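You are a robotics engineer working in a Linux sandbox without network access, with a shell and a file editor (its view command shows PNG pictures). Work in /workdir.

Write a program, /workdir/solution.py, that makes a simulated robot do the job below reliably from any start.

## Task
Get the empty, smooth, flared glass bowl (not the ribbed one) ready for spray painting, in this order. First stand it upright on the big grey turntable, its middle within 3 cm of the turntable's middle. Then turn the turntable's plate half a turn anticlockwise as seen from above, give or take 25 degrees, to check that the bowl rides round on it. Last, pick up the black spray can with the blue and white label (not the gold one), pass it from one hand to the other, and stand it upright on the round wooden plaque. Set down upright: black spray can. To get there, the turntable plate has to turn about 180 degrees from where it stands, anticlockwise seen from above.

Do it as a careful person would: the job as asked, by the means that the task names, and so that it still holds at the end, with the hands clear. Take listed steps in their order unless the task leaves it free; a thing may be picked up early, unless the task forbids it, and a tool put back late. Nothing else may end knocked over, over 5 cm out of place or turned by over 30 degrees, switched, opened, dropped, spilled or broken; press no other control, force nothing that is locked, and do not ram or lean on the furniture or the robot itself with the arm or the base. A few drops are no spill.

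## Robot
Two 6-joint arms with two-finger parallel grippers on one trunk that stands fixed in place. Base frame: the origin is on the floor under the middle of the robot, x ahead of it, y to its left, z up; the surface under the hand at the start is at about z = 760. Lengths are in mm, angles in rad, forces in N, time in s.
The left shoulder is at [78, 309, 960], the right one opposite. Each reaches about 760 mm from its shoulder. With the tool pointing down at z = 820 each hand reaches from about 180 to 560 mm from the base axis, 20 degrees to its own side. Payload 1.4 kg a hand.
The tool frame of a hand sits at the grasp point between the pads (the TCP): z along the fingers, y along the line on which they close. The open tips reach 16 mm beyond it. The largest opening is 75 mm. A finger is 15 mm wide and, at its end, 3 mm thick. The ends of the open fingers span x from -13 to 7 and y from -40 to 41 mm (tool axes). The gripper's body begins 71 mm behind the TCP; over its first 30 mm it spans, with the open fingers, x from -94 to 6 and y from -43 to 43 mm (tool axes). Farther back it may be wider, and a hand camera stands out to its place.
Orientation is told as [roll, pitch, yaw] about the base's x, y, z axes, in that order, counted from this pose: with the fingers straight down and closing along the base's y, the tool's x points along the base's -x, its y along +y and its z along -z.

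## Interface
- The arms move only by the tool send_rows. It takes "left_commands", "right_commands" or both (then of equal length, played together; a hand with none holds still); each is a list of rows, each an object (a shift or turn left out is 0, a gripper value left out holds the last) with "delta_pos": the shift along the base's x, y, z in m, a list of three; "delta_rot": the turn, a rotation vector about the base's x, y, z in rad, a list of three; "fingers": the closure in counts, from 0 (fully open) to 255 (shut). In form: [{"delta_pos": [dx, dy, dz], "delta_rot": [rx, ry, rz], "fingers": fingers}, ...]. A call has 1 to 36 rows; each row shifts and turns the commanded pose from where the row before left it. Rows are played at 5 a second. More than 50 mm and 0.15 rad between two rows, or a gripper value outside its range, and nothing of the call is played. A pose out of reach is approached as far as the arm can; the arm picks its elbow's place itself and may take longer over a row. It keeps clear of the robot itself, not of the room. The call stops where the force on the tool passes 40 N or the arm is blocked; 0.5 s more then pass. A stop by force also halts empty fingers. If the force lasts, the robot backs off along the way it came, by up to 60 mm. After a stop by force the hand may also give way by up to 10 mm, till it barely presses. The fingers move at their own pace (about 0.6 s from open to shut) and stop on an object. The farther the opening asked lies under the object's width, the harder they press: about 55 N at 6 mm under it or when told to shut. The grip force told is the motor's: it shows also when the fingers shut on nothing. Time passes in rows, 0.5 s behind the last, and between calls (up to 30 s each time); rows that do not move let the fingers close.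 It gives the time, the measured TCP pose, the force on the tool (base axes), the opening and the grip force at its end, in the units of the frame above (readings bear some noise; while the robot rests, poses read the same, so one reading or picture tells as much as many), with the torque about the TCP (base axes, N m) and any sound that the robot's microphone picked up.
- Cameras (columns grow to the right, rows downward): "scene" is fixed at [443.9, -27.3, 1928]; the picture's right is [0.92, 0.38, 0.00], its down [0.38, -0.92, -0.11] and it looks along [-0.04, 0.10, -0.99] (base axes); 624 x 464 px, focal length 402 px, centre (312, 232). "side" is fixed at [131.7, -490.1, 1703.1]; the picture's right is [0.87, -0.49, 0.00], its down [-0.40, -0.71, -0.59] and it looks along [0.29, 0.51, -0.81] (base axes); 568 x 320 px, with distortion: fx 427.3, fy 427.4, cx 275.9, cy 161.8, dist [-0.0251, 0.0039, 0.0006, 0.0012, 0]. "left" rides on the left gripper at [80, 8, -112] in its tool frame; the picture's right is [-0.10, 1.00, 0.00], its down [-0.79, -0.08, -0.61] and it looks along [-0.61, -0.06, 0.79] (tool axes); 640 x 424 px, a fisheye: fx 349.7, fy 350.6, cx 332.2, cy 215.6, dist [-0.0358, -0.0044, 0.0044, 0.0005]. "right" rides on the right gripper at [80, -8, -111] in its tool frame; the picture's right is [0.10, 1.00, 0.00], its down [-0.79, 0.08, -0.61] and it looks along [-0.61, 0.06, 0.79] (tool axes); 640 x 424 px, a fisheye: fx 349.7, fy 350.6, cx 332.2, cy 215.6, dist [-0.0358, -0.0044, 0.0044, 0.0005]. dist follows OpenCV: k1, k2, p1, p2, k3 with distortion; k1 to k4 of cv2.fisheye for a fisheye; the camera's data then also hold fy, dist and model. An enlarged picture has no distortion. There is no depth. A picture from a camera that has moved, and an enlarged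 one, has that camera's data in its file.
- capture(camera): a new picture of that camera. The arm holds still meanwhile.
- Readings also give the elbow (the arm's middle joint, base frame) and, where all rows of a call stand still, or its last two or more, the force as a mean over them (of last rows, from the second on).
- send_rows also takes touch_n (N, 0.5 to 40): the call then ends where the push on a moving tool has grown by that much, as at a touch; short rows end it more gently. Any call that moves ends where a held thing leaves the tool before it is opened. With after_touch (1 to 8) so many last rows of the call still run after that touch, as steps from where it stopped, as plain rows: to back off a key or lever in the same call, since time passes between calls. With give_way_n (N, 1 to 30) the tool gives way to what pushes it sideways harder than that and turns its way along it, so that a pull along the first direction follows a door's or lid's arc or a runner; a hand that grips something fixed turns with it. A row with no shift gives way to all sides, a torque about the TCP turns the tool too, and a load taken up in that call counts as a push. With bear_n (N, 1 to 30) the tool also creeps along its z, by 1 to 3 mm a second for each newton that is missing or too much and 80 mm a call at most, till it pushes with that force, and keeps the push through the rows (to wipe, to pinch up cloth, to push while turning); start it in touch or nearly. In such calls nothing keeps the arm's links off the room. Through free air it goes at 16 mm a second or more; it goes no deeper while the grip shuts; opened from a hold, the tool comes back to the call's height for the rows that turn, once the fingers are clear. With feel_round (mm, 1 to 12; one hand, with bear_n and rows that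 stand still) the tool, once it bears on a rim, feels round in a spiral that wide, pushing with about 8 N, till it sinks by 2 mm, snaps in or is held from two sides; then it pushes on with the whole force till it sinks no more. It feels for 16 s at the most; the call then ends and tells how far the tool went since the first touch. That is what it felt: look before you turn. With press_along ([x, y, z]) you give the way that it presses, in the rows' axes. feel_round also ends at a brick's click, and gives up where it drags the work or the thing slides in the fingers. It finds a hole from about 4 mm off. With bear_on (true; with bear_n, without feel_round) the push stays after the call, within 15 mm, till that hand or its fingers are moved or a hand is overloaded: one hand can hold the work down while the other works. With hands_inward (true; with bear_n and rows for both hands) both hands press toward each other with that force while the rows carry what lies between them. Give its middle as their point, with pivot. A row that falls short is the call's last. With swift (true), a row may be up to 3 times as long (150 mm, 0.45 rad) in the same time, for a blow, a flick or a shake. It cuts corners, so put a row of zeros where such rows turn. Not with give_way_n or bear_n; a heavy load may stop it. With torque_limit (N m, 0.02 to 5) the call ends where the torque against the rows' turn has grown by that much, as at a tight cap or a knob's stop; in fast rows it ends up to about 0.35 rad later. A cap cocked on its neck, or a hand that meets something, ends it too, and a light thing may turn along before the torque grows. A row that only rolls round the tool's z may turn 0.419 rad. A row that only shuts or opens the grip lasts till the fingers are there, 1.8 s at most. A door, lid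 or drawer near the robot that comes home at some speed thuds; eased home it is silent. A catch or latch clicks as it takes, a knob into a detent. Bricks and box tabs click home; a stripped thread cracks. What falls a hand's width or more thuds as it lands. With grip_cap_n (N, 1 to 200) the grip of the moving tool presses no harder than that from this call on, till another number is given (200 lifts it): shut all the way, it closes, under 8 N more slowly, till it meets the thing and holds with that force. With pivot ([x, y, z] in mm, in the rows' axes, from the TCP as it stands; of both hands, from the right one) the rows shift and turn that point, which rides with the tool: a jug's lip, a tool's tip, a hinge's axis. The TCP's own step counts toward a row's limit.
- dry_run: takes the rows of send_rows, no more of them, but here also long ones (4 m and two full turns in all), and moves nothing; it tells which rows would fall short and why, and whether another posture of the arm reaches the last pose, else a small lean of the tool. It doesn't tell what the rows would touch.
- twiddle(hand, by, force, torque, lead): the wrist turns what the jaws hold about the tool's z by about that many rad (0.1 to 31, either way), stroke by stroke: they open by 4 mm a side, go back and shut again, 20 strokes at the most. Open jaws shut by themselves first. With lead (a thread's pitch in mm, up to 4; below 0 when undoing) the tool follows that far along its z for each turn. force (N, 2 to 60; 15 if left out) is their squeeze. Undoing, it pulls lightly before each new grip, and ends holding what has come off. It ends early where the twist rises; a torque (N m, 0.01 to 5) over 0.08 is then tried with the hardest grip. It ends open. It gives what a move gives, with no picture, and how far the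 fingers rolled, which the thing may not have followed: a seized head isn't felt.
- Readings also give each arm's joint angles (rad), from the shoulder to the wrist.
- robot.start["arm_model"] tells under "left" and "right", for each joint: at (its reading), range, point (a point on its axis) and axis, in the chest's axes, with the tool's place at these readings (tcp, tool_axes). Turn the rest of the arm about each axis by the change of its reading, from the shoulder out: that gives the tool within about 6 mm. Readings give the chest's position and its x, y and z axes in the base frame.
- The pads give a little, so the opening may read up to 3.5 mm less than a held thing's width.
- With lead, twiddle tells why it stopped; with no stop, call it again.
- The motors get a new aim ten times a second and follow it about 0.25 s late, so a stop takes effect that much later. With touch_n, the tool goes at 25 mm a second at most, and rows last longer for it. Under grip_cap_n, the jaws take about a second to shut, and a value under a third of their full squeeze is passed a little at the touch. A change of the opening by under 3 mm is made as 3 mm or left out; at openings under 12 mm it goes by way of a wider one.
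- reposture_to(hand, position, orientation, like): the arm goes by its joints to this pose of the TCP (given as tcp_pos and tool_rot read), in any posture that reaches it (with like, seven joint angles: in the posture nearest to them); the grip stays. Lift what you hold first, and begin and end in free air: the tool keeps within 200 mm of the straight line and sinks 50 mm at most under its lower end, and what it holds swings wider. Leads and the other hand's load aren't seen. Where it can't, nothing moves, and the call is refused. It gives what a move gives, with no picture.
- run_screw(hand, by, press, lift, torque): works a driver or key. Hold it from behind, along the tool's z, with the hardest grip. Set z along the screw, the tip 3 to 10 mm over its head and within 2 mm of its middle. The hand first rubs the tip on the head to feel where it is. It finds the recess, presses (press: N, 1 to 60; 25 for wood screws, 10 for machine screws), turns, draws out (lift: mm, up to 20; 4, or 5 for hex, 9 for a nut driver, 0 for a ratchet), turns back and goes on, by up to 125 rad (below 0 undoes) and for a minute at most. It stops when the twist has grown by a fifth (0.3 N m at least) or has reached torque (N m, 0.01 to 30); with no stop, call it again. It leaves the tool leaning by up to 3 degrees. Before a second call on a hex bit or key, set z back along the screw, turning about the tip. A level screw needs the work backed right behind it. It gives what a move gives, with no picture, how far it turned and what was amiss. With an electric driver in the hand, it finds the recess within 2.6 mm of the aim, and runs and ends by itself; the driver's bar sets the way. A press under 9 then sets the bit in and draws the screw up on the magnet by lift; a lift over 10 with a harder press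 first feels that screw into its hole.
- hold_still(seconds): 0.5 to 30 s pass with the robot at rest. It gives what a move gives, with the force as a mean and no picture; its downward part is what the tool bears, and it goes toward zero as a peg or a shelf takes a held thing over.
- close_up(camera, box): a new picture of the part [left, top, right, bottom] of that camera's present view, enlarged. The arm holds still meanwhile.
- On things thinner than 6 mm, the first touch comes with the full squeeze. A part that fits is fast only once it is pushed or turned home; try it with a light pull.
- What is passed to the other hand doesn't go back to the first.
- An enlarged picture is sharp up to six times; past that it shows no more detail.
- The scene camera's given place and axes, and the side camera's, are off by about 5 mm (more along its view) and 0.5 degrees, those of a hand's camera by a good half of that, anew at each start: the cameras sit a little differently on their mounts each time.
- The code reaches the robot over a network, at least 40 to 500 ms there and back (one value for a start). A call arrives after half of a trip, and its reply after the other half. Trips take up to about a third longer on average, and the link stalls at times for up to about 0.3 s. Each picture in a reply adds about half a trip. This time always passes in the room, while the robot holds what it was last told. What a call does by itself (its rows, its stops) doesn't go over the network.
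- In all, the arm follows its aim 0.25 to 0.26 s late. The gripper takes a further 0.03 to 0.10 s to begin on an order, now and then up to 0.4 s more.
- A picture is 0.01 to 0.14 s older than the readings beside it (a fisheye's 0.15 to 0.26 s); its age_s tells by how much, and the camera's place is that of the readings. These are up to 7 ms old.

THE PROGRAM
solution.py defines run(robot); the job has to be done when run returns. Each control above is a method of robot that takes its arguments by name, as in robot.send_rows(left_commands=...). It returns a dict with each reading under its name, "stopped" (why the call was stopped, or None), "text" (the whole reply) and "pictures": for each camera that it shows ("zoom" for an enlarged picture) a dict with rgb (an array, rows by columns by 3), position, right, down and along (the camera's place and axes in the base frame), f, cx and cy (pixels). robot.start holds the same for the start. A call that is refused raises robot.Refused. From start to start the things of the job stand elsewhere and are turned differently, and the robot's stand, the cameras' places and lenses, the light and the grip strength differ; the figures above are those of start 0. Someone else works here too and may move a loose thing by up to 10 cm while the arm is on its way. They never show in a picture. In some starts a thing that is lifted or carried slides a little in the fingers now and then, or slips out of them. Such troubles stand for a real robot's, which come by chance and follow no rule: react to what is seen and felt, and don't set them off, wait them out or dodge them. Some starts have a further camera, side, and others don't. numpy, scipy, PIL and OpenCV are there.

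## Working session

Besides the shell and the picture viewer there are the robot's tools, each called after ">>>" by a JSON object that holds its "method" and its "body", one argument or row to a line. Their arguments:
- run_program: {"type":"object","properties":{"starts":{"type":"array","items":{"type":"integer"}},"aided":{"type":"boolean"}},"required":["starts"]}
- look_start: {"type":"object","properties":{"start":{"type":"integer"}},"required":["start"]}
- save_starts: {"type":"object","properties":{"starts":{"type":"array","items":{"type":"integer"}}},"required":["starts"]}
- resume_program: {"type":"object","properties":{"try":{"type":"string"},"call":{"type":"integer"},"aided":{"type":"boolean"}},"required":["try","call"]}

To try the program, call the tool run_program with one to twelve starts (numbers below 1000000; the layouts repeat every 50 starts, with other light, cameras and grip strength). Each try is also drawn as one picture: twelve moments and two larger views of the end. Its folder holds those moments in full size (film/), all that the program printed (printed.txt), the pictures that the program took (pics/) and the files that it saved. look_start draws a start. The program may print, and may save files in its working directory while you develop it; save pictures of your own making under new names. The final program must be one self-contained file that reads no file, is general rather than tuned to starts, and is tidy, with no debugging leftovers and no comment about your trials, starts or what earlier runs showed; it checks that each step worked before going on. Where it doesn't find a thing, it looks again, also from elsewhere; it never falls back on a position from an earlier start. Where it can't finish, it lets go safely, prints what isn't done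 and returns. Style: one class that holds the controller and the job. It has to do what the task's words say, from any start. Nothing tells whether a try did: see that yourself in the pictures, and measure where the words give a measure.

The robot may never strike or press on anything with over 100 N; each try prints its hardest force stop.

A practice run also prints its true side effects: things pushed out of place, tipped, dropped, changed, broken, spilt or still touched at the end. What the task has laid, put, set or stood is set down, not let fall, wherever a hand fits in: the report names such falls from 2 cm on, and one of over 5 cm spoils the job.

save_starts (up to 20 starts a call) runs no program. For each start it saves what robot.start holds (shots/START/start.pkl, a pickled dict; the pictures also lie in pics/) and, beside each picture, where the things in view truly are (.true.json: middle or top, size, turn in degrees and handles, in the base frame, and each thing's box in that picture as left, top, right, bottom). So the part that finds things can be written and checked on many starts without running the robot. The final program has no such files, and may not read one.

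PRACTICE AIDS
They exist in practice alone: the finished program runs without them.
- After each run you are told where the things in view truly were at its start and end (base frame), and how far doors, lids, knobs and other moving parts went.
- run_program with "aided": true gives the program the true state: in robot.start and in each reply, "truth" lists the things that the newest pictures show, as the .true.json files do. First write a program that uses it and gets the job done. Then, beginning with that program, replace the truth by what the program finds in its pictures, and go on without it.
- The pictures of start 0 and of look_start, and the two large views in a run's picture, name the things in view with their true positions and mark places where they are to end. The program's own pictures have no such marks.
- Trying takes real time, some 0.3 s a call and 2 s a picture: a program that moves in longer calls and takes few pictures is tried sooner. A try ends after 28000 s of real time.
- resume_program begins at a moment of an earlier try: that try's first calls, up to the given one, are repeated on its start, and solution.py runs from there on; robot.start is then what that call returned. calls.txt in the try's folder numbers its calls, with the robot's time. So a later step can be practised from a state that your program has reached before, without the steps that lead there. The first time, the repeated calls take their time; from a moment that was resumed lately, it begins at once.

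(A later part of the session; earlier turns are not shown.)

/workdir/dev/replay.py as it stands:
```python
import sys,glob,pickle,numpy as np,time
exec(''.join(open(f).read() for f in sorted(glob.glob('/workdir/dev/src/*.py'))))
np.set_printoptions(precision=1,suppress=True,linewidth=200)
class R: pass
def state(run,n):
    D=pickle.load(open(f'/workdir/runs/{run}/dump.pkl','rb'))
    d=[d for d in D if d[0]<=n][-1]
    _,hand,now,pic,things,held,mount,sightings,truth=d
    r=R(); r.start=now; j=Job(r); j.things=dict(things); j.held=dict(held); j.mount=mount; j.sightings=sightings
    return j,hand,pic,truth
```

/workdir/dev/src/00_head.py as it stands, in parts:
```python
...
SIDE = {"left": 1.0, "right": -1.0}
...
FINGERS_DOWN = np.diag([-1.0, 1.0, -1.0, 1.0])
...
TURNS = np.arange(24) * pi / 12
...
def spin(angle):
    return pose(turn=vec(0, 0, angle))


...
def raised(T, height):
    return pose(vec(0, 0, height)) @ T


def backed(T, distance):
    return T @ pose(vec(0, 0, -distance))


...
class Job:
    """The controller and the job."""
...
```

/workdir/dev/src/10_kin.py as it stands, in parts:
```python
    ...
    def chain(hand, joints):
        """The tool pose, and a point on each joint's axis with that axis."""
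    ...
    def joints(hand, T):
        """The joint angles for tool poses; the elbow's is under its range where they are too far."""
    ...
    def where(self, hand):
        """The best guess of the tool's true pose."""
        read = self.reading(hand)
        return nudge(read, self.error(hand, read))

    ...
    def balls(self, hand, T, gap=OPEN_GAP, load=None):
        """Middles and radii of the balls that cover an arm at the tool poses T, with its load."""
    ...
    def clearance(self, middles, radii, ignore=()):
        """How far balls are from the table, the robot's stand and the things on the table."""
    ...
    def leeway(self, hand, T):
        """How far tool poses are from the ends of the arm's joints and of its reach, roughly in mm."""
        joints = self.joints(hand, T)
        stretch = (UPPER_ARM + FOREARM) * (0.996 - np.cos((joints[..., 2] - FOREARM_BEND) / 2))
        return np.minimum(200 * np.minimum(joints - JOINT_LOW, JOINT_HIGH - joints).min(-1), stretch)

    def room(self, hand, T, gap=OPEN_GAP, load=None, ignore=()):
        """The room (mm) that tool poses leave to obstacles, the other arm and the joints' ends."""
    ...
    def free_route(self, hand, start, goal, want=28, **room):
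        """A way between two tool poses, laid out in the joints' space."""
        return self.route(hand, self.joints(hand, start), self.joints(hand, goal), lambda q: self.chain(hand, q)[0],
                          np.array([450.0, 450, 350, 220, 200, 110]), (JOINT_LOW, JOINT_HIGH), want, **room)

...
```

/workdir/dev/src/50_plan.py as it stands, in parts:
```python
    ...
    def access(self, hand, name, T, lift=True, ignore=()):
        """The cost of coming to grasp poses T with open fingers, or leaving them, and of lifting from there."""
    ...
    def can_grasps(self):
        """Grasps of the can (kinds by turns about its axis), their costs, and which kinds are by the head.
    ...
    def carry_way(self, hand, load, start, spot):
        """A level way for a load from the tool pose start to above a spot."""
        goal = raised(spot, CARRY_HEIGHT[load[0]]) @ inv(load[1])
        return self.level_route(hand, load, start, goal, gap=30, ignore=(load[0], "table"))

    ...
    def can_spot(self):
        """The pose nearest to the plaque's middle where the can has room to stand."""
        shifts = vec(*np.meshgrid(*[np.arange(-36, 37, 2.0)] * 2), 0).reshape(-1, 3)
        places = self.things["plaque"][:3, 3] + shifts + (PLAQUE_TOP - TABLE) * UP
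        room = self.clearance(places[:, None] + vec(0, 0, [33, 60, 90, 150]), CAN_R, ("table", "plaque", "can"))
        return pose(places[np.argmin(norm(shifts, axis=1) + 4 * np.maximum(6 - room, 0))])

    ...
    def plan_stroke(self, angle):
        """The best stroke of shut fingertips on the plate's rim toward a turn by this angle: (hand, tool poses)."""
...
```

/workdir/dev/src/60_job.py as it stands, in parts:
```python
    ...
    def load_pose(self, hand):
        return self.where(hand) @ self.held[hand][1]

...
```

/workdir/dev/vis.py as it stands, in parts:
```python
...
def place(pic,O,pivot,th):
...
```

View /workdir/tmp/m.png

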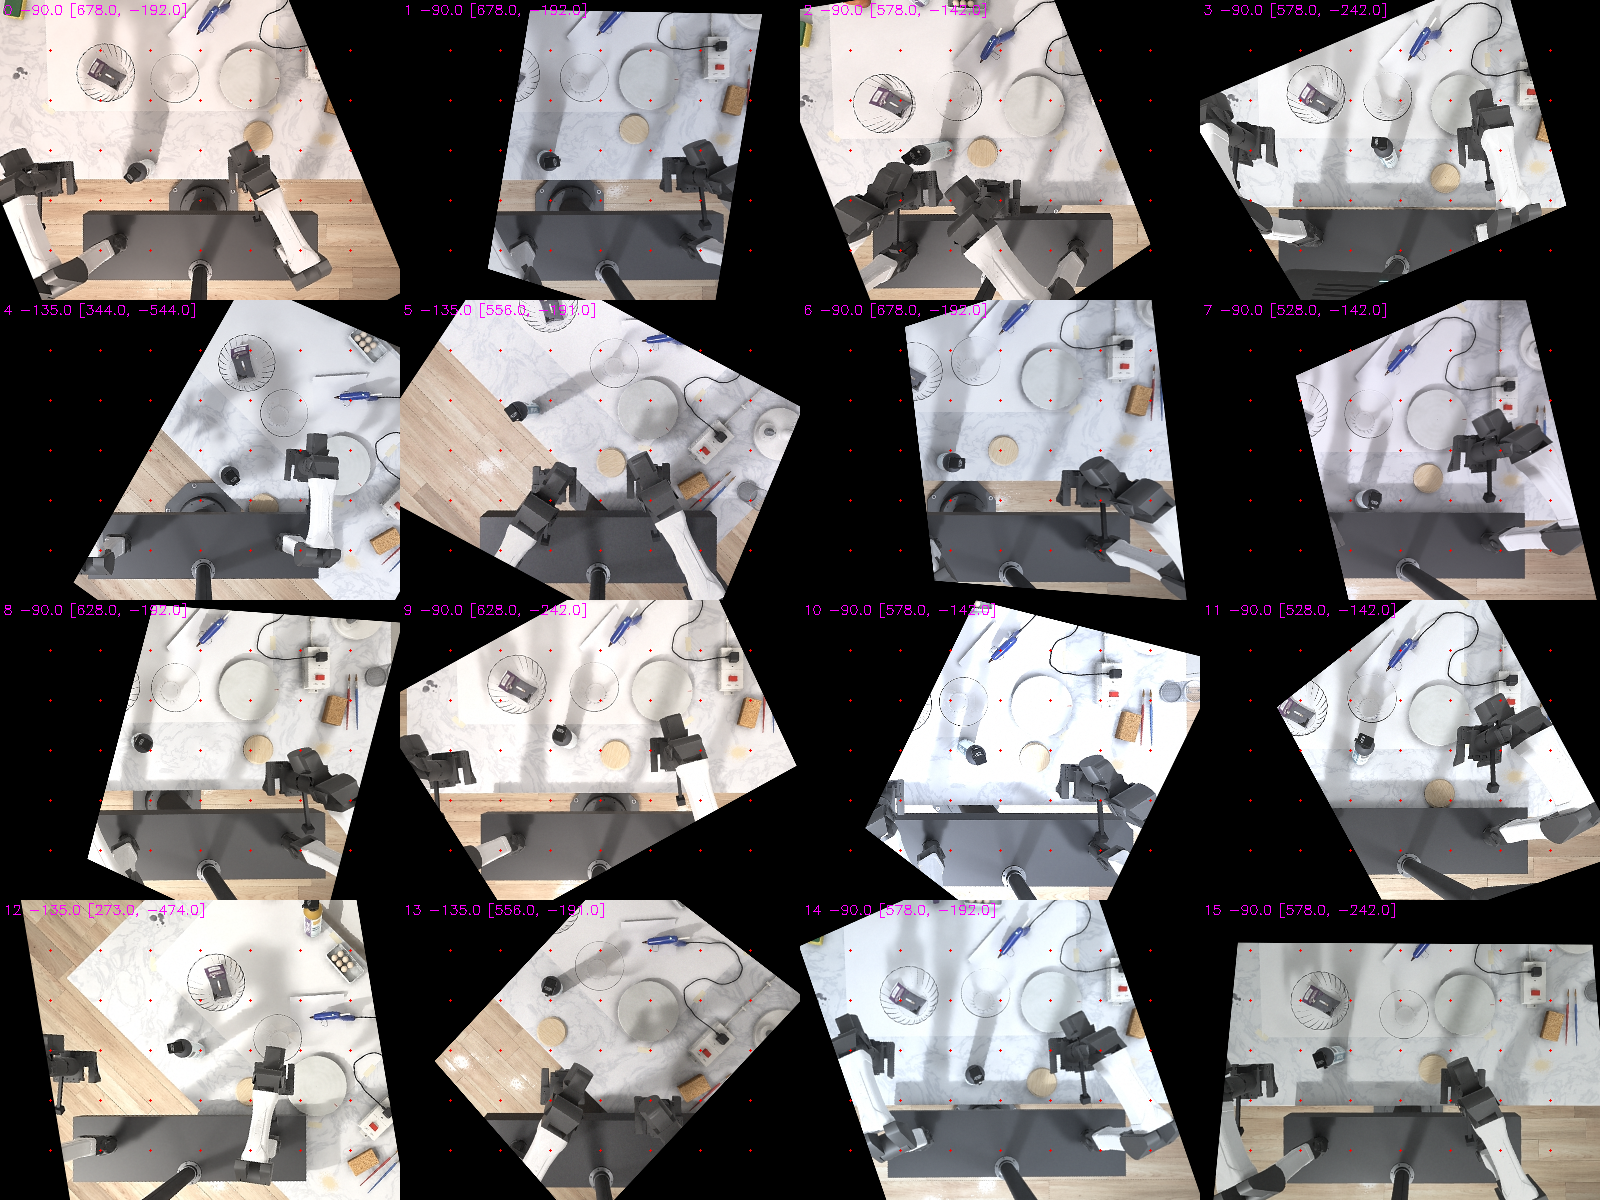

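```bash
cd /workdir/runs; grep -v '   [lr] ' 015_start5/log.txt | grep -n -A32 MOVE_CAN | cut -c1-220 | head -60; echo; for r in 015_start9 015_start13 015_start11; do echo == $r; grep -B4 'SAY Setback' $r/log.txt | cut -c1-200; done
```

```text
51:#106 t239 MOVE_CAN
52-#106 t239 TAKE left can [ -1.9   0.  216.7]z[ 7.7  0.  -6.4]
53-#109 t251 SIGHT left can sup 0.80 change [-0.1 -4.9  2.7] [ 0.1 -1.3  0.3] err [ 3.5 -3.7  7.6] [ 1.1 -4.8  0.1] | vs true [9.5 1.3 0.5] tilt 0.0/0 z760.0 dyaw 1
54-#113 t256 SIGHT left can sup 0.76 change [ 0.2 -1.5  0.1] [-0.2 -0.1 -0.1] err [ 3.8 -4.6  7.9] [ 1.1 -4.8  0. ] | vs true [9.5 1.3 0.5] tilt 0.0/0 z760.0 dyaw 1
55-#116 t260 SIGHT left can sup 0.81 change [0.2 0.4 0.8] [ 0.  -0.8  0.1] err [ 4.  -3.7  9.1] [ 1.3 -5.5  0.2] | vs true [9.5 1.3 0.5] tilt 0.0/0 z760.0 dyaw 1
56-#117 t263 LIFT left
57-#122 t269 LOAD left can sup 0.84 change [-4.9 -0.5 -0.2] [-0.   1.8 -0.5] | vs true [8.6 0.5 0.6] tilt 2.3/1 z789.0 dyaw 1
58-#122 t269 BRING left [290. 140. 760.]z[ 0.  0. 10.]
59-#125 t278 LOAD left can sup 0.82 change [ 0.3 -1.5  0.1] [-0.6 -0.2 -0.2] | vs true [ 8.1  3.6 -4.1] tilt 1.7/1 z793.0 dyaw -0
60-#126 t280 TAKE right can [ -7.   0. 145.]z[-9.4  0.  -3.4]
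61-#130 t290 SIGHT right can sup 0.90 change [ 5.7 -9.5 -8.6] [ 2.4  0.3 -0.1] err [ 26.4  -6.3 -11.4] [-0.3  3.4 -0.1] | vs true [ 9.7  4.3 -4.4] tilt 0.3/2 z792.0 dyaw 1
62-#134 t295 SIGHT right can sup 0.77 change [-0.5 -0.9 -1.4] [ 0.   0.2 -0.2] err [ 25.9  -6.8 -13.9] [-0.8  3.3 -0.2] | vs true [ 9.7  4.3 -3.4] tilt 0.3/2 z792.0 dyaw 1
63-#138 t300 SIGHT right can sup 0.67 change [-0.1 -1.4  1.7] [0.8 0.9 0.6] err [ 26.   -7.2 -13.6] [-0.6  3.9  0.3] | vs true [ 9.7  4.3 -3.4] tilt 0.3/2 z792.0 dyaw 1
64-#148 t321 LOAD right can sup 0.67 change [ 3.5 -9.  -0.2] [-2.5 -1.5 -1.1] | vs true [12.6  2.5 -3.2] tilt 2.5/2 z795.0 dyaw -2
65-#149 t323 DELIVER right plaque
66-#151 t323 INSPECT plaque sup 0.73 at [353.4 -42.8 760. ] | vs true [10.4  4.2 -0. ] tilt 0.0/0 z760.0
67-#151 t323 SAY Setback: the right hand cannot bring the can to the plaque.
68-#154 t336 LOAD right can sup 0.70 change [-5.3 -3.8 -0.5] [-1.1  1.4 -0.3] | vs true [11.9  0.4 -4.8] tilt 0.7/1 z796.0 dyaw -2
69-#155 t337 BRING right [250. 200. 760.]z[ 0.  0. 10.]
70-#156 t340 SET_DOWN right 
71-#158 t341 LOAD right can sup 0.66 change [7.3 5.2 0.3] [ 1.4 -2.  -0.6] | vs true [13.5  6.3 -0.1] tilt 2.4/1 z786.0 dyaw -3
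72-#162 t347 LET_GO right
73-#168 t364 SURVEY
74-#170 t364 INSPECT plate sup 0.85 at [ 564.8 -185.4  786. ] | vs true [ 8.8  5.6 -0. ] tilt 0.0/None z0
75-#171 t364 INSPECT plaque sup 0.74 at [353.5 -42.9 760. ] | vs true [10.5  4.1 -0. ] tilt 0.0/0 z760.0
76-#172 t364 INSPECT bowl sup 0.92 at [ 565.7 -187.   786. ] | vs true [7.7 4.  0. ] tilt 0.0/0 z786.0
77-#173 t364 INSPECT can sup 0.00 at [262.3 181.9 760. ] | vs true [-606.7  654.9  840.5] tilt 0.0/90 z-12.0 dyaw -101
78-#174 t364 INSPECT can sup 0.18 at [899.1 141.  760. ] | vs true [ 30.1 614.  840.5] tilt 0.0/90 z-12.0 dyaw -126
79-#175 t364 INSPECT can sup 0.10 at [ 292.5 -490.5  760. ] | vs true [-576.5  -17.5  840.5] tilt 0.0/90 z-12.0 dyaw -117
80-#176 t364 INSPECT can sup 0.03 at [ 266.5 -251.2  760. ] | vs true [-602.5  221.8  840.5] tilt 0.0/90 z-12.0 dyaw -175
81-#200 t465 SAY Setback: the can is nowhere to be seen.
82-#200 t465 SURVEY
83-#202 t465 INSPECT plate sup 0.85 at [ 564.7 -185.4  786. ] | vs true [ 8.7  5.6 -0. ] tilt 0.0/None z0

== 015_start9
#139 t290   l 14r  at [ 416.   80. 1006.] miss [ 0.9  0.5 -0.1] [ 0.1 -0.3  0.1] B5.5/3.9 F [-3.  3. -6.] w 37.5  
#141 t290 LOAD left can sup 0.88 change [-1.3  1.6  0.2] [0.5 0.4 0.3] | vs true [-1.7 -0.3  1.7] tilt 0.9/0 z788.0 dyaw -1
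#141 t290 TAKE right can [ -6.1  -3.5 125. ]z[-8.1 -4.7 -3.4]
#142 t293   r 5r f0 at [ 132. -544. 1115.] moved [-0.5  0.7 -0.3] [ 0.2  0.1 -0.1] B0.0/-0.1 F [ 0. -0.  0.] w 74.5  
#142 t293 SAY Setback: there is no clear way for the right arm.
--
#176 t355 BRING left [410.  80. 760.]z[ 0.  0. 10.]
#177 t356   l 1r  at [ 415.   79. 1008.] miss [0.5 2.3 0.7] [ 0.1 -0.5  0.2] B5.5/3.2 F [-8.  5. -8.] w 37.5  
#179 t357 LOAD left can sup 0.88 change [ 0.2 -0.3  0. ] [-0.1 -0.1 -1.1] | vs true [-1.   0.2  1. ] tilt 0.6/1 z788.0 dyaw -2
#179 t357 TAKE right can [ -6.1  -3.5 125. ]z[-8.1 -4.7 -3.4]
#179 t357 SAY Setback: there is no clear way for the right arm.
--
#212 t418 BRING left [410.  80. 760.]z[ 0.  0. 10.]
#213 t420   l 1r  at [ 415.   78. 1006.] miss [0.8 1.6 0.1] [ 0.1 -0.2  0.1] B5.5/3.6 F [-2.  0. -6.] w 37.5  
#215 t421 LOAD left can sup 0.86 change [-0.4  0.3 -0.3] [ 0.1  0.2 -0.5] | vs true [-0.1  2.   1.2] tilt 0.5/0 z788.0 dyaw -1
#215 t421 TAKE right can [ -6.1  -3.5 125. ]z[-8.1 -4.7 -3.4]
#215 t421 SAY Setback: there is no clear way for the right arm.
--
#248 t482 BRING left [410.  80. 760.]z[ 0.  0. 10.]
#249 t483   l 1r  at [ 416.   78. 1006.] miss [-0.3  1.   0.5] [0.1 0.1 0.1] B5.5/5.1 F [-8.  6. -9.] w 37.5  
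#251 t484 LOAD left can sup 0.86 change [ 0.1  0.4 -2. ] [ 0.1  0.  -1.4] | vs true [-1.1  1.2  1.1] tilt 0.7/0 z787.0 dyaw 2
#251 t484 TAKE right can [ -6.1  -3.5 125. ]z[-8.1 -4.7 -3.4]
#251 t484 SAY Setback: there is no clear way for the right arm.
== 015_start13
#61 t118 INSPECT can sup 0.74 at [649.3 183.6 760. ] | vs true [3.3 6.6 0.5] tilt 0.0/0 z760.0 dyaw -0
#62 t118 TURN -1.4 true -1.7 left 2
#62 t118 TURN_PLATE
#63 t123   r 5r f255 at [ 136. -544. 1108.] moved [-0.3  0.1  0.2] [-0.   0.1 -0.2] B0.0/-0.3 F [-0.  1. -2.] w 0.0  
#63 t123 SAY Setback: there is no clear way for the right arm.
--
#105 t226 INSPECT can sup 0.73 at [649.4 183.6 760. ] | vs true [3.4 6.6 0.5] tilt 0.0/0 z760.0 dyaw -0
#106 t226 TURN 165.0 true 166.3 left 2
#106 t226 TURN_PLATE
#107 t230   r 5r f255 at [ 140. -548. 1109.] moved [ 0.  -0.1  0.3] [-0.2 -0.1  0. ] B0.0/-0.6 F [ 1.  0. -2.] w 0.0  
#107 t230 SAY Setback: there is no clear way for the right arm.
--
#112 t230 INSPECT can sup 0.75 at [649.3 183.6 760. ] | vs true [3.3 6.6 0.5] tilt 0.0/0 z760.0 dyaw -0
#113 t230 TURN 165.0 true 166.3 left 2
#113 t230 TURN_PLATE
#114 t240   r 5r f255 at [ 139. -547. 1110.] moved [-1.2  0.6  1.4] [ 0.1  0.  -0.2] B0.0/0.1 F [ 1.  1. -2.] w 0.0  
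#114 t240 SAY Setback: there is no clear way for the right arm.
== 015_start11
#10 t14 TURN 0.0 true 0.0 left 3
#10 t14 CALIBRATE left
#11 t26   l 26r  at [ 247.   22. 1009.] miss [ 0.5  1.5 -1.2] [0.1 0.3 0.1] B0.0/1.8 F [-0.  3. -1.] w 75.0  
#13 t27 SIGHT left None sup 0.66 change [-0.5 -3.1 -2.9] [0.5 0.8 2.6] err [-0.5 -3.1 -3. ] [0.5 0.8 2.6] 
#13 t27 SAY Setback: there is no clear way for the left arm.
--
#122 t267   r 5r f255 at [377. 170. 976.] moved [0.5 0.9 0.5] [ 0.1 -0.1 -0.1] B0.0/0.1 F [-3. -5. -1.] w 37.8  
#122 t267 LIFT right
#123 t269   r 7r  at [377. 170. 977.] miss [0.7 0.3 1.3] [ 0.1 -0.1 -0.2] B5.5/5.2 F [-2. -2. -3.] w 37.8  
#124 t272   r 12r  at [ 382.  178. 1042.] miss [ 5.1  8.4 36.1] [ 5.1 -3.7  0.4] B0.0/0.5 F [4. 4. 2.] w 0.0 the right arm did not get there: stopped in row 10 (right hand): the held thing left the to
#124 t272 SAY Setback: the right arm did not get there: stopped in row 10 (right hand): the held thing left the tool; the commanded pose is now the measured one.
```

```bash
cd /workdir/runs; for r in 015_start* 011_start*; do grep -A1 LET_GO $r/log.txt | grep '5r' | cut -c1-150 | sed "s/^/$r /"; done; cat ../dev/t17.py
```

```text
015_start10 #62 t126   r 5r  at [ 509. -191.  883.] miss [-1.  -0.3 -2.5] [-0.3  0.5  0.2] B-0.5/-0.3 F [-4. -1.  0.] w 4.2  
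015_start10 #171 t334   l 5r  at [ 367. -134.  906.] miss [ 0.6 -0.3 -1.4] [-0.2  0.6  0.1] B-0.5/-1.0 F [-4.  2.  5.] w 65.3  
015_start11 #59 t122   r 5r  at [ 481. -207.  862.] miss [-1.1 -0.1 -3.8] [-0.1  0.6 -0.3] B-0.5/-0.2 F [ 2. -2.  3.] w 4.2  
015_start11 #194 t401   l 5r  at [ 200. -156.  911.] miss [-0.1 -0.1 -1.4] [ 0.   0.6 -0.1] B-0.5/-1.2 F [1. 1. 4.] w 65.1  
015_start12 #53 t104   r 5r  at [ 284. -397.  869.] miss [ 0.3  0.9 -1.6] [ 0.1 -0.2 -0.1] B-0.5/-1.5 F [ 2. -0.  3.] w 3.8  
015_start12 #154 t294   l 5r  at [ 252. -212.  907.] miss [ 0.  -0.2 -4.7] [ 0.5 -0.   0.2] B-0.5/-0.2 F [-3.  3.  3.] w 65.3  
015_start13 #52 t105   r 5r  at [ 475. -206.  870.] miss [-0.2 -1.4 -1.9] [ 0.1  0.3 -0.3] B-0.5/-0.4 F [1. 1. 2.] w 3.8  
015_start13 #196 t390   r 5r  at [470. 197. 893.] miss [-0.8 -0.1 -3.8] [-0.3  0.5  0.2] B-0.5/0.4 F [0. 0. 2.] w 64.4  
015_start16 #57 t118   l 5r  at [544. -23. 862.] miss [-0.2 -0.1 -2.7] [ 0.1  0.1 -0.2] B-0.5/-2.0 F [ 6. -5.  4.] w 4.3  
015_start16 #99 t187   r 5r  at [ 655. -277.  862.] miss [-1.6 -0.3 -2.6] [-0.2  0.2  0.2] B-0.5/-0.2 F [1. 0. 2.] w 4.0  
015_start16 #219 t420   r 5r  at [ 496. -203.  898.] miss [ 1.  -0.9 -1. ] [ 0.2  0.5 -0.3] B-0.5/0.2 F [ 2. -1.  4.] w 65.0  
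015_start4 #51 t96   r 5r  at [ 287. -502.  876.] miss [-0.4  0.6 -1.8] [-0.1  0.3  0.5] B-0.5/-1.1 F [-2.  0.  2.] w 4.0  
015_start4 #153 t269   l 5r  at [ 206. -244.  889.] miss [-0.1  0.7 -2.4] [ 0.2 -0.2 -0.1] B-0.5/-0.5 F [-0.  2.  3.] w 64.7  
015_start5 #57 t124   r 5r  at [ 474. -202.  884.] miss [-1.2 -0.1 -1.9] [-0.2  0.2 -0. ] B-0.5/-0.3 F [-1.  1.  2.] w 4.0  
015_start5 #163 t349   r 5r  at [216. 206. 900.] miss [ -1.5  -3.3 -28. ] [-4.4 -0.2 -0.9] B-0.5/4.8 F [ 0.  0. -3.] w 65.4  
015_start9 #61 t123   r 5r  at [ 573. -306.  877.] miss [ 1.  -0.7 -2.2] [-0.4 -0.4  0.1] B-0.5/-0.7 F [1. 0. 2.] w 3.2  
015_start9 #151 t313   l 5r  at [413.  82. 977.] miss [-0.9  0.4 -0.6] [-0.1  0.  -0. ] B-0.5/0.4 F [ 4. -4.  3.] w 37.5  
015_start9 #188 t378   l 5r  at [410.  80. 978.] miss [-1.3 -0.2 -0.9] [-0.1  0.  -0.1] B-0.5/0.0 F [-4.  3. -3.] w 37.5  
015_start9 #224 t441   l 5r  at [414.  78. 978.] miss [-2.2  0.1 -0.9] [-0.2 -0.3 -0. ] B-0.5/-0.2 F [ 4. -1.  1.] w 37.5  
015_start9 #260 t505   l 5r  at [413.  79. 978.] miss [-1.1  0.1 -1. ] [-0.1  0.2  0.2] B-0.5/0.2 F [-7.  4. -4.] w 37.5  
015_start9 #328 t614   r 5r  at [ 374.  -53. 1001.] miss [ 0.8 -0.7 -3. ] [ 0.1  0.5 -0.5] B-0.5/-0.6 F [-2.  0.  2.] w 37.5  
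011_start0 #54 t111   r 5r  at [ 612. -230.  871.] miss [-0.1 -0.1 -5. ] [-0.3  0.4  0.1] B-0.5/0.0 F [-5.  0.  3.] w 4.5  
011_start0 #175 t351   r 5r  at [ 454. -223.  902.] miss [ 0.6  0.  -1.6] [-0.1 -0.3 -0. ] B-0.5/-0.4 F [-4.  4.  3.] w 65.1  
011_start1 #55 t109   r 5r  at [ 613. -227.  871.] miss [-1.2 -0.1 -4.3] [-0.2  0.3 -0. ] B-0.5/-0.3 F [ 3. -0.  2.] w 4.5  
011_start1 #176 t346   r 5r  at [ 483. -136.  993.] miss [-1.1 -0.9 -1. ] [ 0.   0.  -0.1] B-0.5/-0.1 F [5. 2. 4.] w 37.6  
011_start3 #53 t97   r 5r  at [ 520. -293.  873.] miss [ 0.3 -0.6 -1.7] [-0.4  0.1 -0.2] B-0.5/0.0 F [ 3. -2.  1.] w 4.1  
011_start3 #177 t352   r 5r  at [ 367. -306.  895.] miss [ 0.4 -0.5 -0.4] [ 0.1  0.1 -0.1] B-0.5/-1.8 F [ 2. -2.  2.] w 65.1  
011_start3 #213 t404   r 5r  at [ 289. -177. 1004.] miss [-1.3 -0.2 -1.2] [-0.2  0.3 -0.1] B-0.5/0.8 F [1. 0. 0.] w 35.9  
011_start4 #50 t98   r 5r  at [ 299. -484.  874.] miss [-1.   0.2 -1.6] [0.1 0.4 0.2] B-0.5/-0.9 F [0. 1. 1.] w 3.8  
011_start4 #197 t391   l 5r  at [ 312. -257.  875.] miss [-1.5  1.2 -6.9] [ 0.5  0.5 -0.9] B-0.5/1.0 F [-4.  6.  4.] w 63.8  
011_start4 #260 t502   l 5r  at [ 326. -222.  904.] miss [ 0.1  1.  -1.5] [-0.2  0.5 -0.1] B-0.5/-1.2 F [-1.  1.  2.] w 64.3  
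011_start4 #317 t608   l 5r  at [ 320. -222.  902.] miss [ 0.   1.1 -4.5] [0.5 0.2 0.2] B-0.5/0.6 F [-2.  2.  2.] w 64.5  
011_start4 #379 t715   l 5r  at [ 273. -143.  904.] miss [ -2.8   5.4 -21.6] [3.4 2.8 0.8] B-0.5/4.5 F [-2.  2. -1.] w 64.3  
011_start4 #439 t818   l 5r  at [ 316. -229.  902.] miss [ -0.7   2.2 -10.3] [ 1.3  0.8 -0. ] B-0.5/2.3 F [-1.  3.  0.] w 64.0  
011_start4 #502 t925   l 5r  at [ 271. -142.  901.] miss [ -4.    7.1 -24. ] [4.1 3.5 0.8] B-0.5/5.4 F [ 1.  0. -1.] w 64.7  
011_start5 #60 t119   r 5r  at [623.  -5. 861.] miss [-0.7  1.3 -2.7] [-0.  -0.4  0.2] B-0.5/-3.6 F [6. 4. 2.] w 4.0  {'stops so far': 2}
011_start5 #97 t180   r 5r  at [621.  -4. 864.] miss [-1.5  0.5 -4.4] [-0.2  0.1  0.2] B-0.5/-1.8 F [1. 1. 2.] w 3.7  {'stops so far': 3}
011_start5 #142 t249   r 5r  at [602.  -4. 862.] miss [-1.6 -0.2 -4.3] [-0.2  0.2  0.2] B-0.5/-1.0 F [2. 1. 3.] w 4.0  {'stops so far': 5}
011_start5 #181 t312   r 5r  at [602.  -6. 862.] miss [-1.4  0.1 -3.1] [-0.3  0.3  0.4] B-0.5/-2.1 F [-2. -0.  2.] w 4.0  {'stops so far': 6}
011_start5 #229 t390   r 5r  at [608.  -1. 865.] miss [-1.5  0.4 -4.8] [-0.1 -0.2  0.4] B-0.5/-4.4 F [-1. -0.  4.] w 4.0  {'stops so far': 9}
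011_start5 #243 t411   r 5r  at [633. -43. 858.] miss [ -3.7  -3.9 -15.3] [-1.   1.8 -0.6] B-0.5/-9.6 F [-3. -1.  5.] w 55.8  {'stops so far': 9}
011_start6 #57 t113   l 5r  at [529.  68. 836.] miss [-1.1  0.1 -1.9] [ 0.3  0.4 -0.3] B-0.5/-0.2 F [ 0. -2.  4.] w 3.8  
011_start6 #92 t172   r 5r  at [ 608. -224.  868.] miss [-0.6  0.  -2. ] [-0.1  0.   0.3] B-0.5/0.1 F [0. 1. 3.] w 4.4  
011_start6 #224 t427   l 5r  at [404. -14. 904.] miss [ 1.2 -0.2 -1.1] [-0.   0.4  0.1] B-0.5/-0.6 F [-5.  0.  4.] w 65.3  
011_start7 #54 t109   r 5r  at [ 468. -190.  860.] miss [-0.3 -1.  -2.3] [-0.5  0.4 -0.3] B-0.5/0.2 F [ 1. -1.  1.] w 4.4  
011_start7 #157 t313   r 5r  at [ 302. -103.  896.] miss [ 0.1 -0.8 -0.7] [ 0.2  0.1 -0.1] B-0.5/-1.4 F [-3.  1.  4.] w 65.0  
011_start8 #50 t113   r 5r  at [ 563. -227.  872.] miss [-0.1  0.4 -2.1] [ 0.2  0.1 -0.3] B-0.5/-0.5 F [-1. -1.  2.] w 4.4  
011_start8 #161 t351   r 5r  at [340. -46. 980.] miss [-0.3  0.  -1.1] [-0.2  0.2  0.1] B-0.5/-0.2 F [-3. -3.  2.] w 37.6  
011_start8 #226 t471   r 5r  at [ 398. -228.  899.] miss [ 1.  -0.4 -1.2] [ 0.3  0.1 -0.2] B-0.5/-2.5 F [-0. -1.  5.] w 65.1  
import sys,glob,pickle,numpy as np,time
exec(''.join(open(f).read() for f in sorted(glob.glob('/workdir/dev/src/[0-5]*.py'))))
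import lib
np.set_printoptions(precision=0,suppress=True,linewidth=200)
class R: pass
def setup(s):
    r=R(); r.start=dict(lib.start(s)); T=lib.truth(s)
    for h in SIDE:
        P=Job.chain(h,[1.25*SIDE[h],-0.35,1.65,1.25,0,0])[0]
        r.start[h+'_tcp_pos']=P[:3,3]; r.start[h+'_tool_rot']=Rotation.from_matrix((P@FINGERS_DOWN)[:3,:3]).as_euler('xyz')
    j=Job(r); tt=np.array(T['turntable']['top']); a=radians(T['turntable']['yaw']+90)
    at=lambda n:pose([*T[n]['centre'][:2],760])
    j.things={'plate':pose(tt),'plaque':at('round wooden plaque'),'bowl':at('flared bowl'),'can':at('black spray paint can')@spin(radians(T['black spray paint can']['yaw'])),'ribbed':pose(tt+spin(a)[:3,:3]@[10,544,-26])}
    return j
def desc(g): return f'h{g[2,3]:.0f} tilt{np.degrees(np.arccos(-g[2,2])):.0f} cam{"up" if g[2,0]>0.1 else "dn"}'
if __name__=='__main__':
  for s in map(int,sys.argv[1:]) if len(sys.argv)>1 else range(40):
    j=setup(s); t0=time.time(); out=f'{s:2d} '
    c,h,g,e=j.plan_move('bowl',j.things['plate'][None]); out+=f'bowl {c:.1f} {h} {time.time()-t0:.1f}s'
    j.things['bowl']=j.things['plate'].copy(); t0=time.time()
    try:
        h,W=j.plan_stroke(pi); out+=f' | turn {h} {j.plan_cost:.1f} n{len(W)} tilt{np.degrees(np.arccos(-W[0,2,2])):.0f} {time.time()-t0:.1f}s'
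    except Setback as e: out+=' | '+str(e)
    t0=time.time()
    try:
        h,a,m,b=j.plan_pass(); out+=f' | can {h} {j.plan_cost:.1f} {desc(a)} -> {desc(b)} at {m[:2,3]} {time.time()-t0:.1f}s'
    except Setback as e: out+=' | '+str(e)
    print(out,flush=True)
```

```bash
cd /workdir/dev; grep -B8 -A3 'held thing left' ../runs/015_start11/log.txt | cut -c1-200; cat > t21.py <<'E'
from replay import *
j,hand,pic,truth=state('015_start9',141)
every,costs,by_head=j.can_grasps()
g=every.reshape(-1,4,4); i=np.argmin(norm(g[:,:3,3]-[-6.1,-3.5,125],axis=1)+10*norm(g[:,:3,2]-[-.81,-.47,-.34],axis=1)); 
j.things['can']=j.load_pose('left')
goal=backed(j.things['can']@g[i],60)
print(j.joints('right',goal).round(2),j.joints('right',j.where('right')).round(2),j.room('right',goal[None]),j.leeway('right',goal), j.room('right',goal[None],ignore=('arm',)))
np.set_printoptions(precision=2)
print(j.joints('right',goal))
for k in range(6):
    t=time.time(); w=j.free_route('right',j.where('right'),goal); print(None if w is None else len(w),round(time.time()-t,1))
for d in (0,20,40,60,80,120): T=backed(goal,d); print(d,j.room('right',T[None]),j.leeway('right',T),j.clearance(*j.balls('right',T)))
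for d in (0,20,40,60,80,120): T=raised(goal,d); print(d,j.room('right',T[None]),j.leeway('right',T),j.clearance(*j.balls('right',T)))
print({k:v[:3,3] for k,v in j.things.items()})
E
python3 t21.py
```

```text
#115 t255   r 1r  at [ 357.  122. 1005.] miss [0.7 0.7 0.7] [ 0.   0.2 -0.1] B0.0/-0.6 F [-0. -1.  0.] w 75.0  
#116 t258   r 8r  at [364. 139. 992.] miss [-0.2 -2.  -0.8] [-0.1  0.2 -0.1] B0.0/0.0 F [-2. -4. -0.] w 75.0  
#118 t259 SIGHT right can sup 0.82 change [ 0.2 -0.2 -0.3] [0.4 0.1 0. ] err [-5.1 -9.2  1.6] [ 2.5  0.9 -0.6] | vs true [ 0.8 -5.4 -0.5] tilt 0.0/0 z760.0 dyaw 0
#119 t263   r 10r  at [376. 169. 975.] miss [ 0.1 -0.5  1.1] [ 0.2 -0.   0.1] B0.0/0.1 F [-3. -5. -1.] w 75.0  
#121 t264 SIGHT right can sup 0.54 change [ 0.5 -0.1 -0.7] [ 0.3  0.1 -0. ] err [-4.4 -9.1  1.5] [ 2.7  1.  -0.7] | vs true [ 0.8 -5.4 -0.5] tilt 0.0/0 z760.0 dyaw 0
#122 t267   r 5r f255 at [377. 170. 976.] moved [0.5 0.9 0.5] [ 0.1 -0.1 -0.1] B0.0/0.1 F [-3. -5. -1.] w 37.8  
#122 t267 LIFT right
#123 t269   r 7r  at [377. 170. 977.] miss [0.7 0.3 1.3] [ 0.1 -0.1 -0.2] B5.5/5.2 F [-2. -2. -3.] w 37.8  
#124 t272   r 12r  at [ 382.  178. 1042.] miss [ 5.1  8.4 36.1] [ 5.1 -3.7  0.4] B0.0/0.5 F [4. 4. 2.] w 0.0 the right arm did not get there: stopped in row 10 (right hand): the held thing left the to
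#124 t272 SAY Setback: the right arm did not get there: stopped in row 10 (right hand): the held thing left the tool; the commanded pose is now the measured one.
#125 t274   r 5r f0 at [ 382.  178. 1042.] moved [ 0.4 -0.3 -0.1] [0. 0. 0.] B0.0/-0.0 F [-0. -1. -1.] w 74.5  
#126 t276   r 5r  at [ 382.  178. 1042.] miss [0. 0. 0.] [0. 0. 0.] B0.0/-0.0 F [ 0. -0. -0.] w 74.5  
#127 t279   r 12r  at [ 363.  129. 1066.] miss [2.4 1.7 0.3] [ 0.1 -0.  -0.2] B0.0/-0.2 F [3. 4. 1.] w 74.5  
[ 1.3  0.9  1.4  0.8 -1.2 -1.7] [-1.3 -0.4  1.6  1.2 -0.  -0. ] [17.2] 46.54917706394785 [38.5]
[ 1.26  0.86  1.39  0.76 -1.22 -1.71]
None 7.6
None 7.9
None 7.9
None 8.0
None 7.5
None 7.4
0 [17.2] 46.54917706394785 52.19645933637972
20 [31.] 45.913138562010715 41.46260026695191
40 [30.48] 46.19518910056475 30.48067772497552
60 [19.24] 47.38073923982902 19.242398837935326
80 [5.62] 28.618925784215943 7.778898392140732
120 [-50.] -31.760752693132808 -15.619679050476336
0 [17.2] 46.54917706394785 52.19645933637972
20 [17.29] 46.54917706394785 52.842342452454375
40 [17.36] 46.54917706394785 53.76729691796433
60 [16.31] 46.54917706394785 54.891892058434195
80 [16.49] 46.54917706394785 56.1208537088273
120 [-12.28] 46.54917706394785 58.45601231241491
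{'ribbed': array([640., 306., 760.]), 'plate': array([ 630.82, -244.48,  786.  ]), 'plaque': array([381.52, -61.32, 760.  ]), 'bowl': array([ 622.98, -241.24,  786.  ]), 'can': array([411.9 ,  80.81, 789.93])}
```

```bash
cd /workdir/dev; cat > t22.py <<'E'
from replay import *
np.set_printoptions(precision=2)
def park(j,hands):
    for h in hands:
        P=Job.chain(h,[1.25*SIDE[h],-0.35,1.65,1.25,0,0])[0]
        j.now[h+'_tcp_pos']=P[:3,3]; j.now[h+'_tool_rot']=Rotation.from_matrix((P@FINGERS_DOWN)[:3,:3]).as_euler('xyz')
if __name__=='__main__':
  for n,ang in ((62,pi),(106,radians(15))):
    j,hand,pic,truth=state('015_start13',n); park(j,SIDE); j.held={h:None for h in SIDE}
    j.things['bowl']=j.things['plate'].copy()
    hand,way=j.plan_stroke(ang); goal=raised(way[0],35)
    print(hand,j.plan_cost,goal[:3,3],j.joints(hand,goal),j.room(hand,goal[None],0),j.leeway(hand,goal))
    for k in range(4):
        t=time.time(); w=j.free_route(hand,j.where(hand),goal,gap=0); print(None if w is None else len(w),round(time.time()-t,1))
    for d in (0,20,40,60,80,120): T=backed(goal,d); U=raised(goal,d); print(d,j.room(hand,T[None],0),j.leeway(hand,T).round(),j.room(hand,U[None],0),j.leeway(hand,U).round())
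  j,hand,pic,truth=state('015_start11',13)
  T=j.where('left'); print(j.joints('left',T),j.room('left',T[None]),j.leeway('left',T),j.clearance(*j.balls('left',T)))
E
python3 t22.py
```

```text
right 6.303824637720461 [ 470.75 -104.43  831.28] [ 0.71  1.18  0.82  1.3  -0.86  0.21] [25.11] 19.375983889450303
None 6.9
None 7.0
95 4.8
99 3.1
0 [25.11] 19.0 [25.11] 19.0
20 [24.59] 13.0 [17.54] 17.0
40 [17.73] 2.0 [10.06] 14.0
60 [-50.] -34.0 [10.73] 8.0
80 [-50.] -56.0 [16.04] -10.0
120 [-50.] -76.0 [-50.] -59.0
right 5.450750422423626 [516.76 -77.56 834.86] [ 0.69  1.09  0.93  1.15 -0.52 -1.52] [24.95] 28.22232744855529
None 7.1
95 2.9
93 5.1
99 3.1
0 [24.95] 28.0 [24.95] 28.0
20 [28.] 24.0 [17.92] 25.0
40 [29.52] 19.0 [9.57] 21.0
60 [27.1] 13.0 [10.16] 16.0
80 [20.61] 7.0 [23.36] 10.0
120 [-50.] -46.0 [-50.] -40.0
[-1.05  0.11  1.59  1.28  0.39 -1.45] [52.15] 52.149830602692845 54.88415882453363
```

```bash
cd /workdir/dev; cat > t23.py <<'E'
from t22 import *
j,hand,pic,truth=state('015_start5',148)
j.things['plaque'][:2,3]=[353.4,-42.8]
load=j.held['right']; place=j.can_spot(); print(place[:3,3],inv(load[1])[:3].round(2))
spots=place@spin(TURNS); T=spots@inv(load[1])
print(j.access('right','can',T,ignore=('plate','plaque')))
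print(j.room('right',T,ignore=('can','plate','plaque')))
print(j.leeway('right',T))
j2,_,_,_=state('015_start5',154); load=j2.held['right']; print(inv(load[1])[:3].round(2)); T=spots@inv(load[1])
print(j2.access('right','can',T,ignore=('plate','plaque')))
t=time.time(); j.room('right',np.repeat(T[np.argmax(j.leeway('right',T))][None],288,0),load=load); print(time.time()-t)
for i in np.flatnonzero(j2.access('right','can',T,ignore=('plate','plaque'))<np.inf):
    t=time.time(); print(i,j2.joints('right',T[i]), j2.carry_way('right',load,j2.where('right'),spots[i]) is not None,time.time()-t)
print(j2.joints('right',j2.where('right')),j2.room('right',j2.where('right')[None],load=load,ignore=('can','table')))
E
python3 t23.py
```

```text
[353.4 -42.8 772. ] [[ -0.33  -0.01  -0.95  -6.21]
 [  0.01   1.    -0.01  -2.44]
 [  0.95  -0.01  -0.32 146.29]]
[ inf  inf  inf  inf  inf  inf  inf  inf  inf  inf 3.07 1.13  inf  inf  inf  inf  inf  inf  inf 4.56  inf  inf  inf  inf]
[-50.   -50.   -50.   -50.   -50.   -50.   -50.   -50.   -50.     3.38  24.69  40.46 -50.   -50.   -50.   -50.   -50.   -50.   -50.    11.32 -29.   -50.   -50.   -50.  ]
[-197.73 -202.42 -204.7  -205.01 -203.42 -199.64 -192.88 -181.39 -101.93  -12.68   44.54    2.79 -101.03 -156.19 -192.   -211.03 -178.72 -133.74  -53.48   42.04   33.75  -64.66 -159.46 -189.58]
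[[ -0.28  -0.03  -0.96  -7.72]
 [ -0.01   1.    -0.03  -0.59]
 [  0.96   0.    -0.28 146.91]]
[ inf  inf  inf  inf  inf  inf  inf  inf  inf  inf  inf 2.19  inf  inf  inf  inf  inf  inf  inf  inf  inf  inf  inf  inf]
0.0359957218170166
11 [ 1.15  0.48  2.3  -0.23 -1.23 -2.18] False 10.037746906280518
[0.75 1.02 1.12 1.11 1.29 1.44] [24.32]
```

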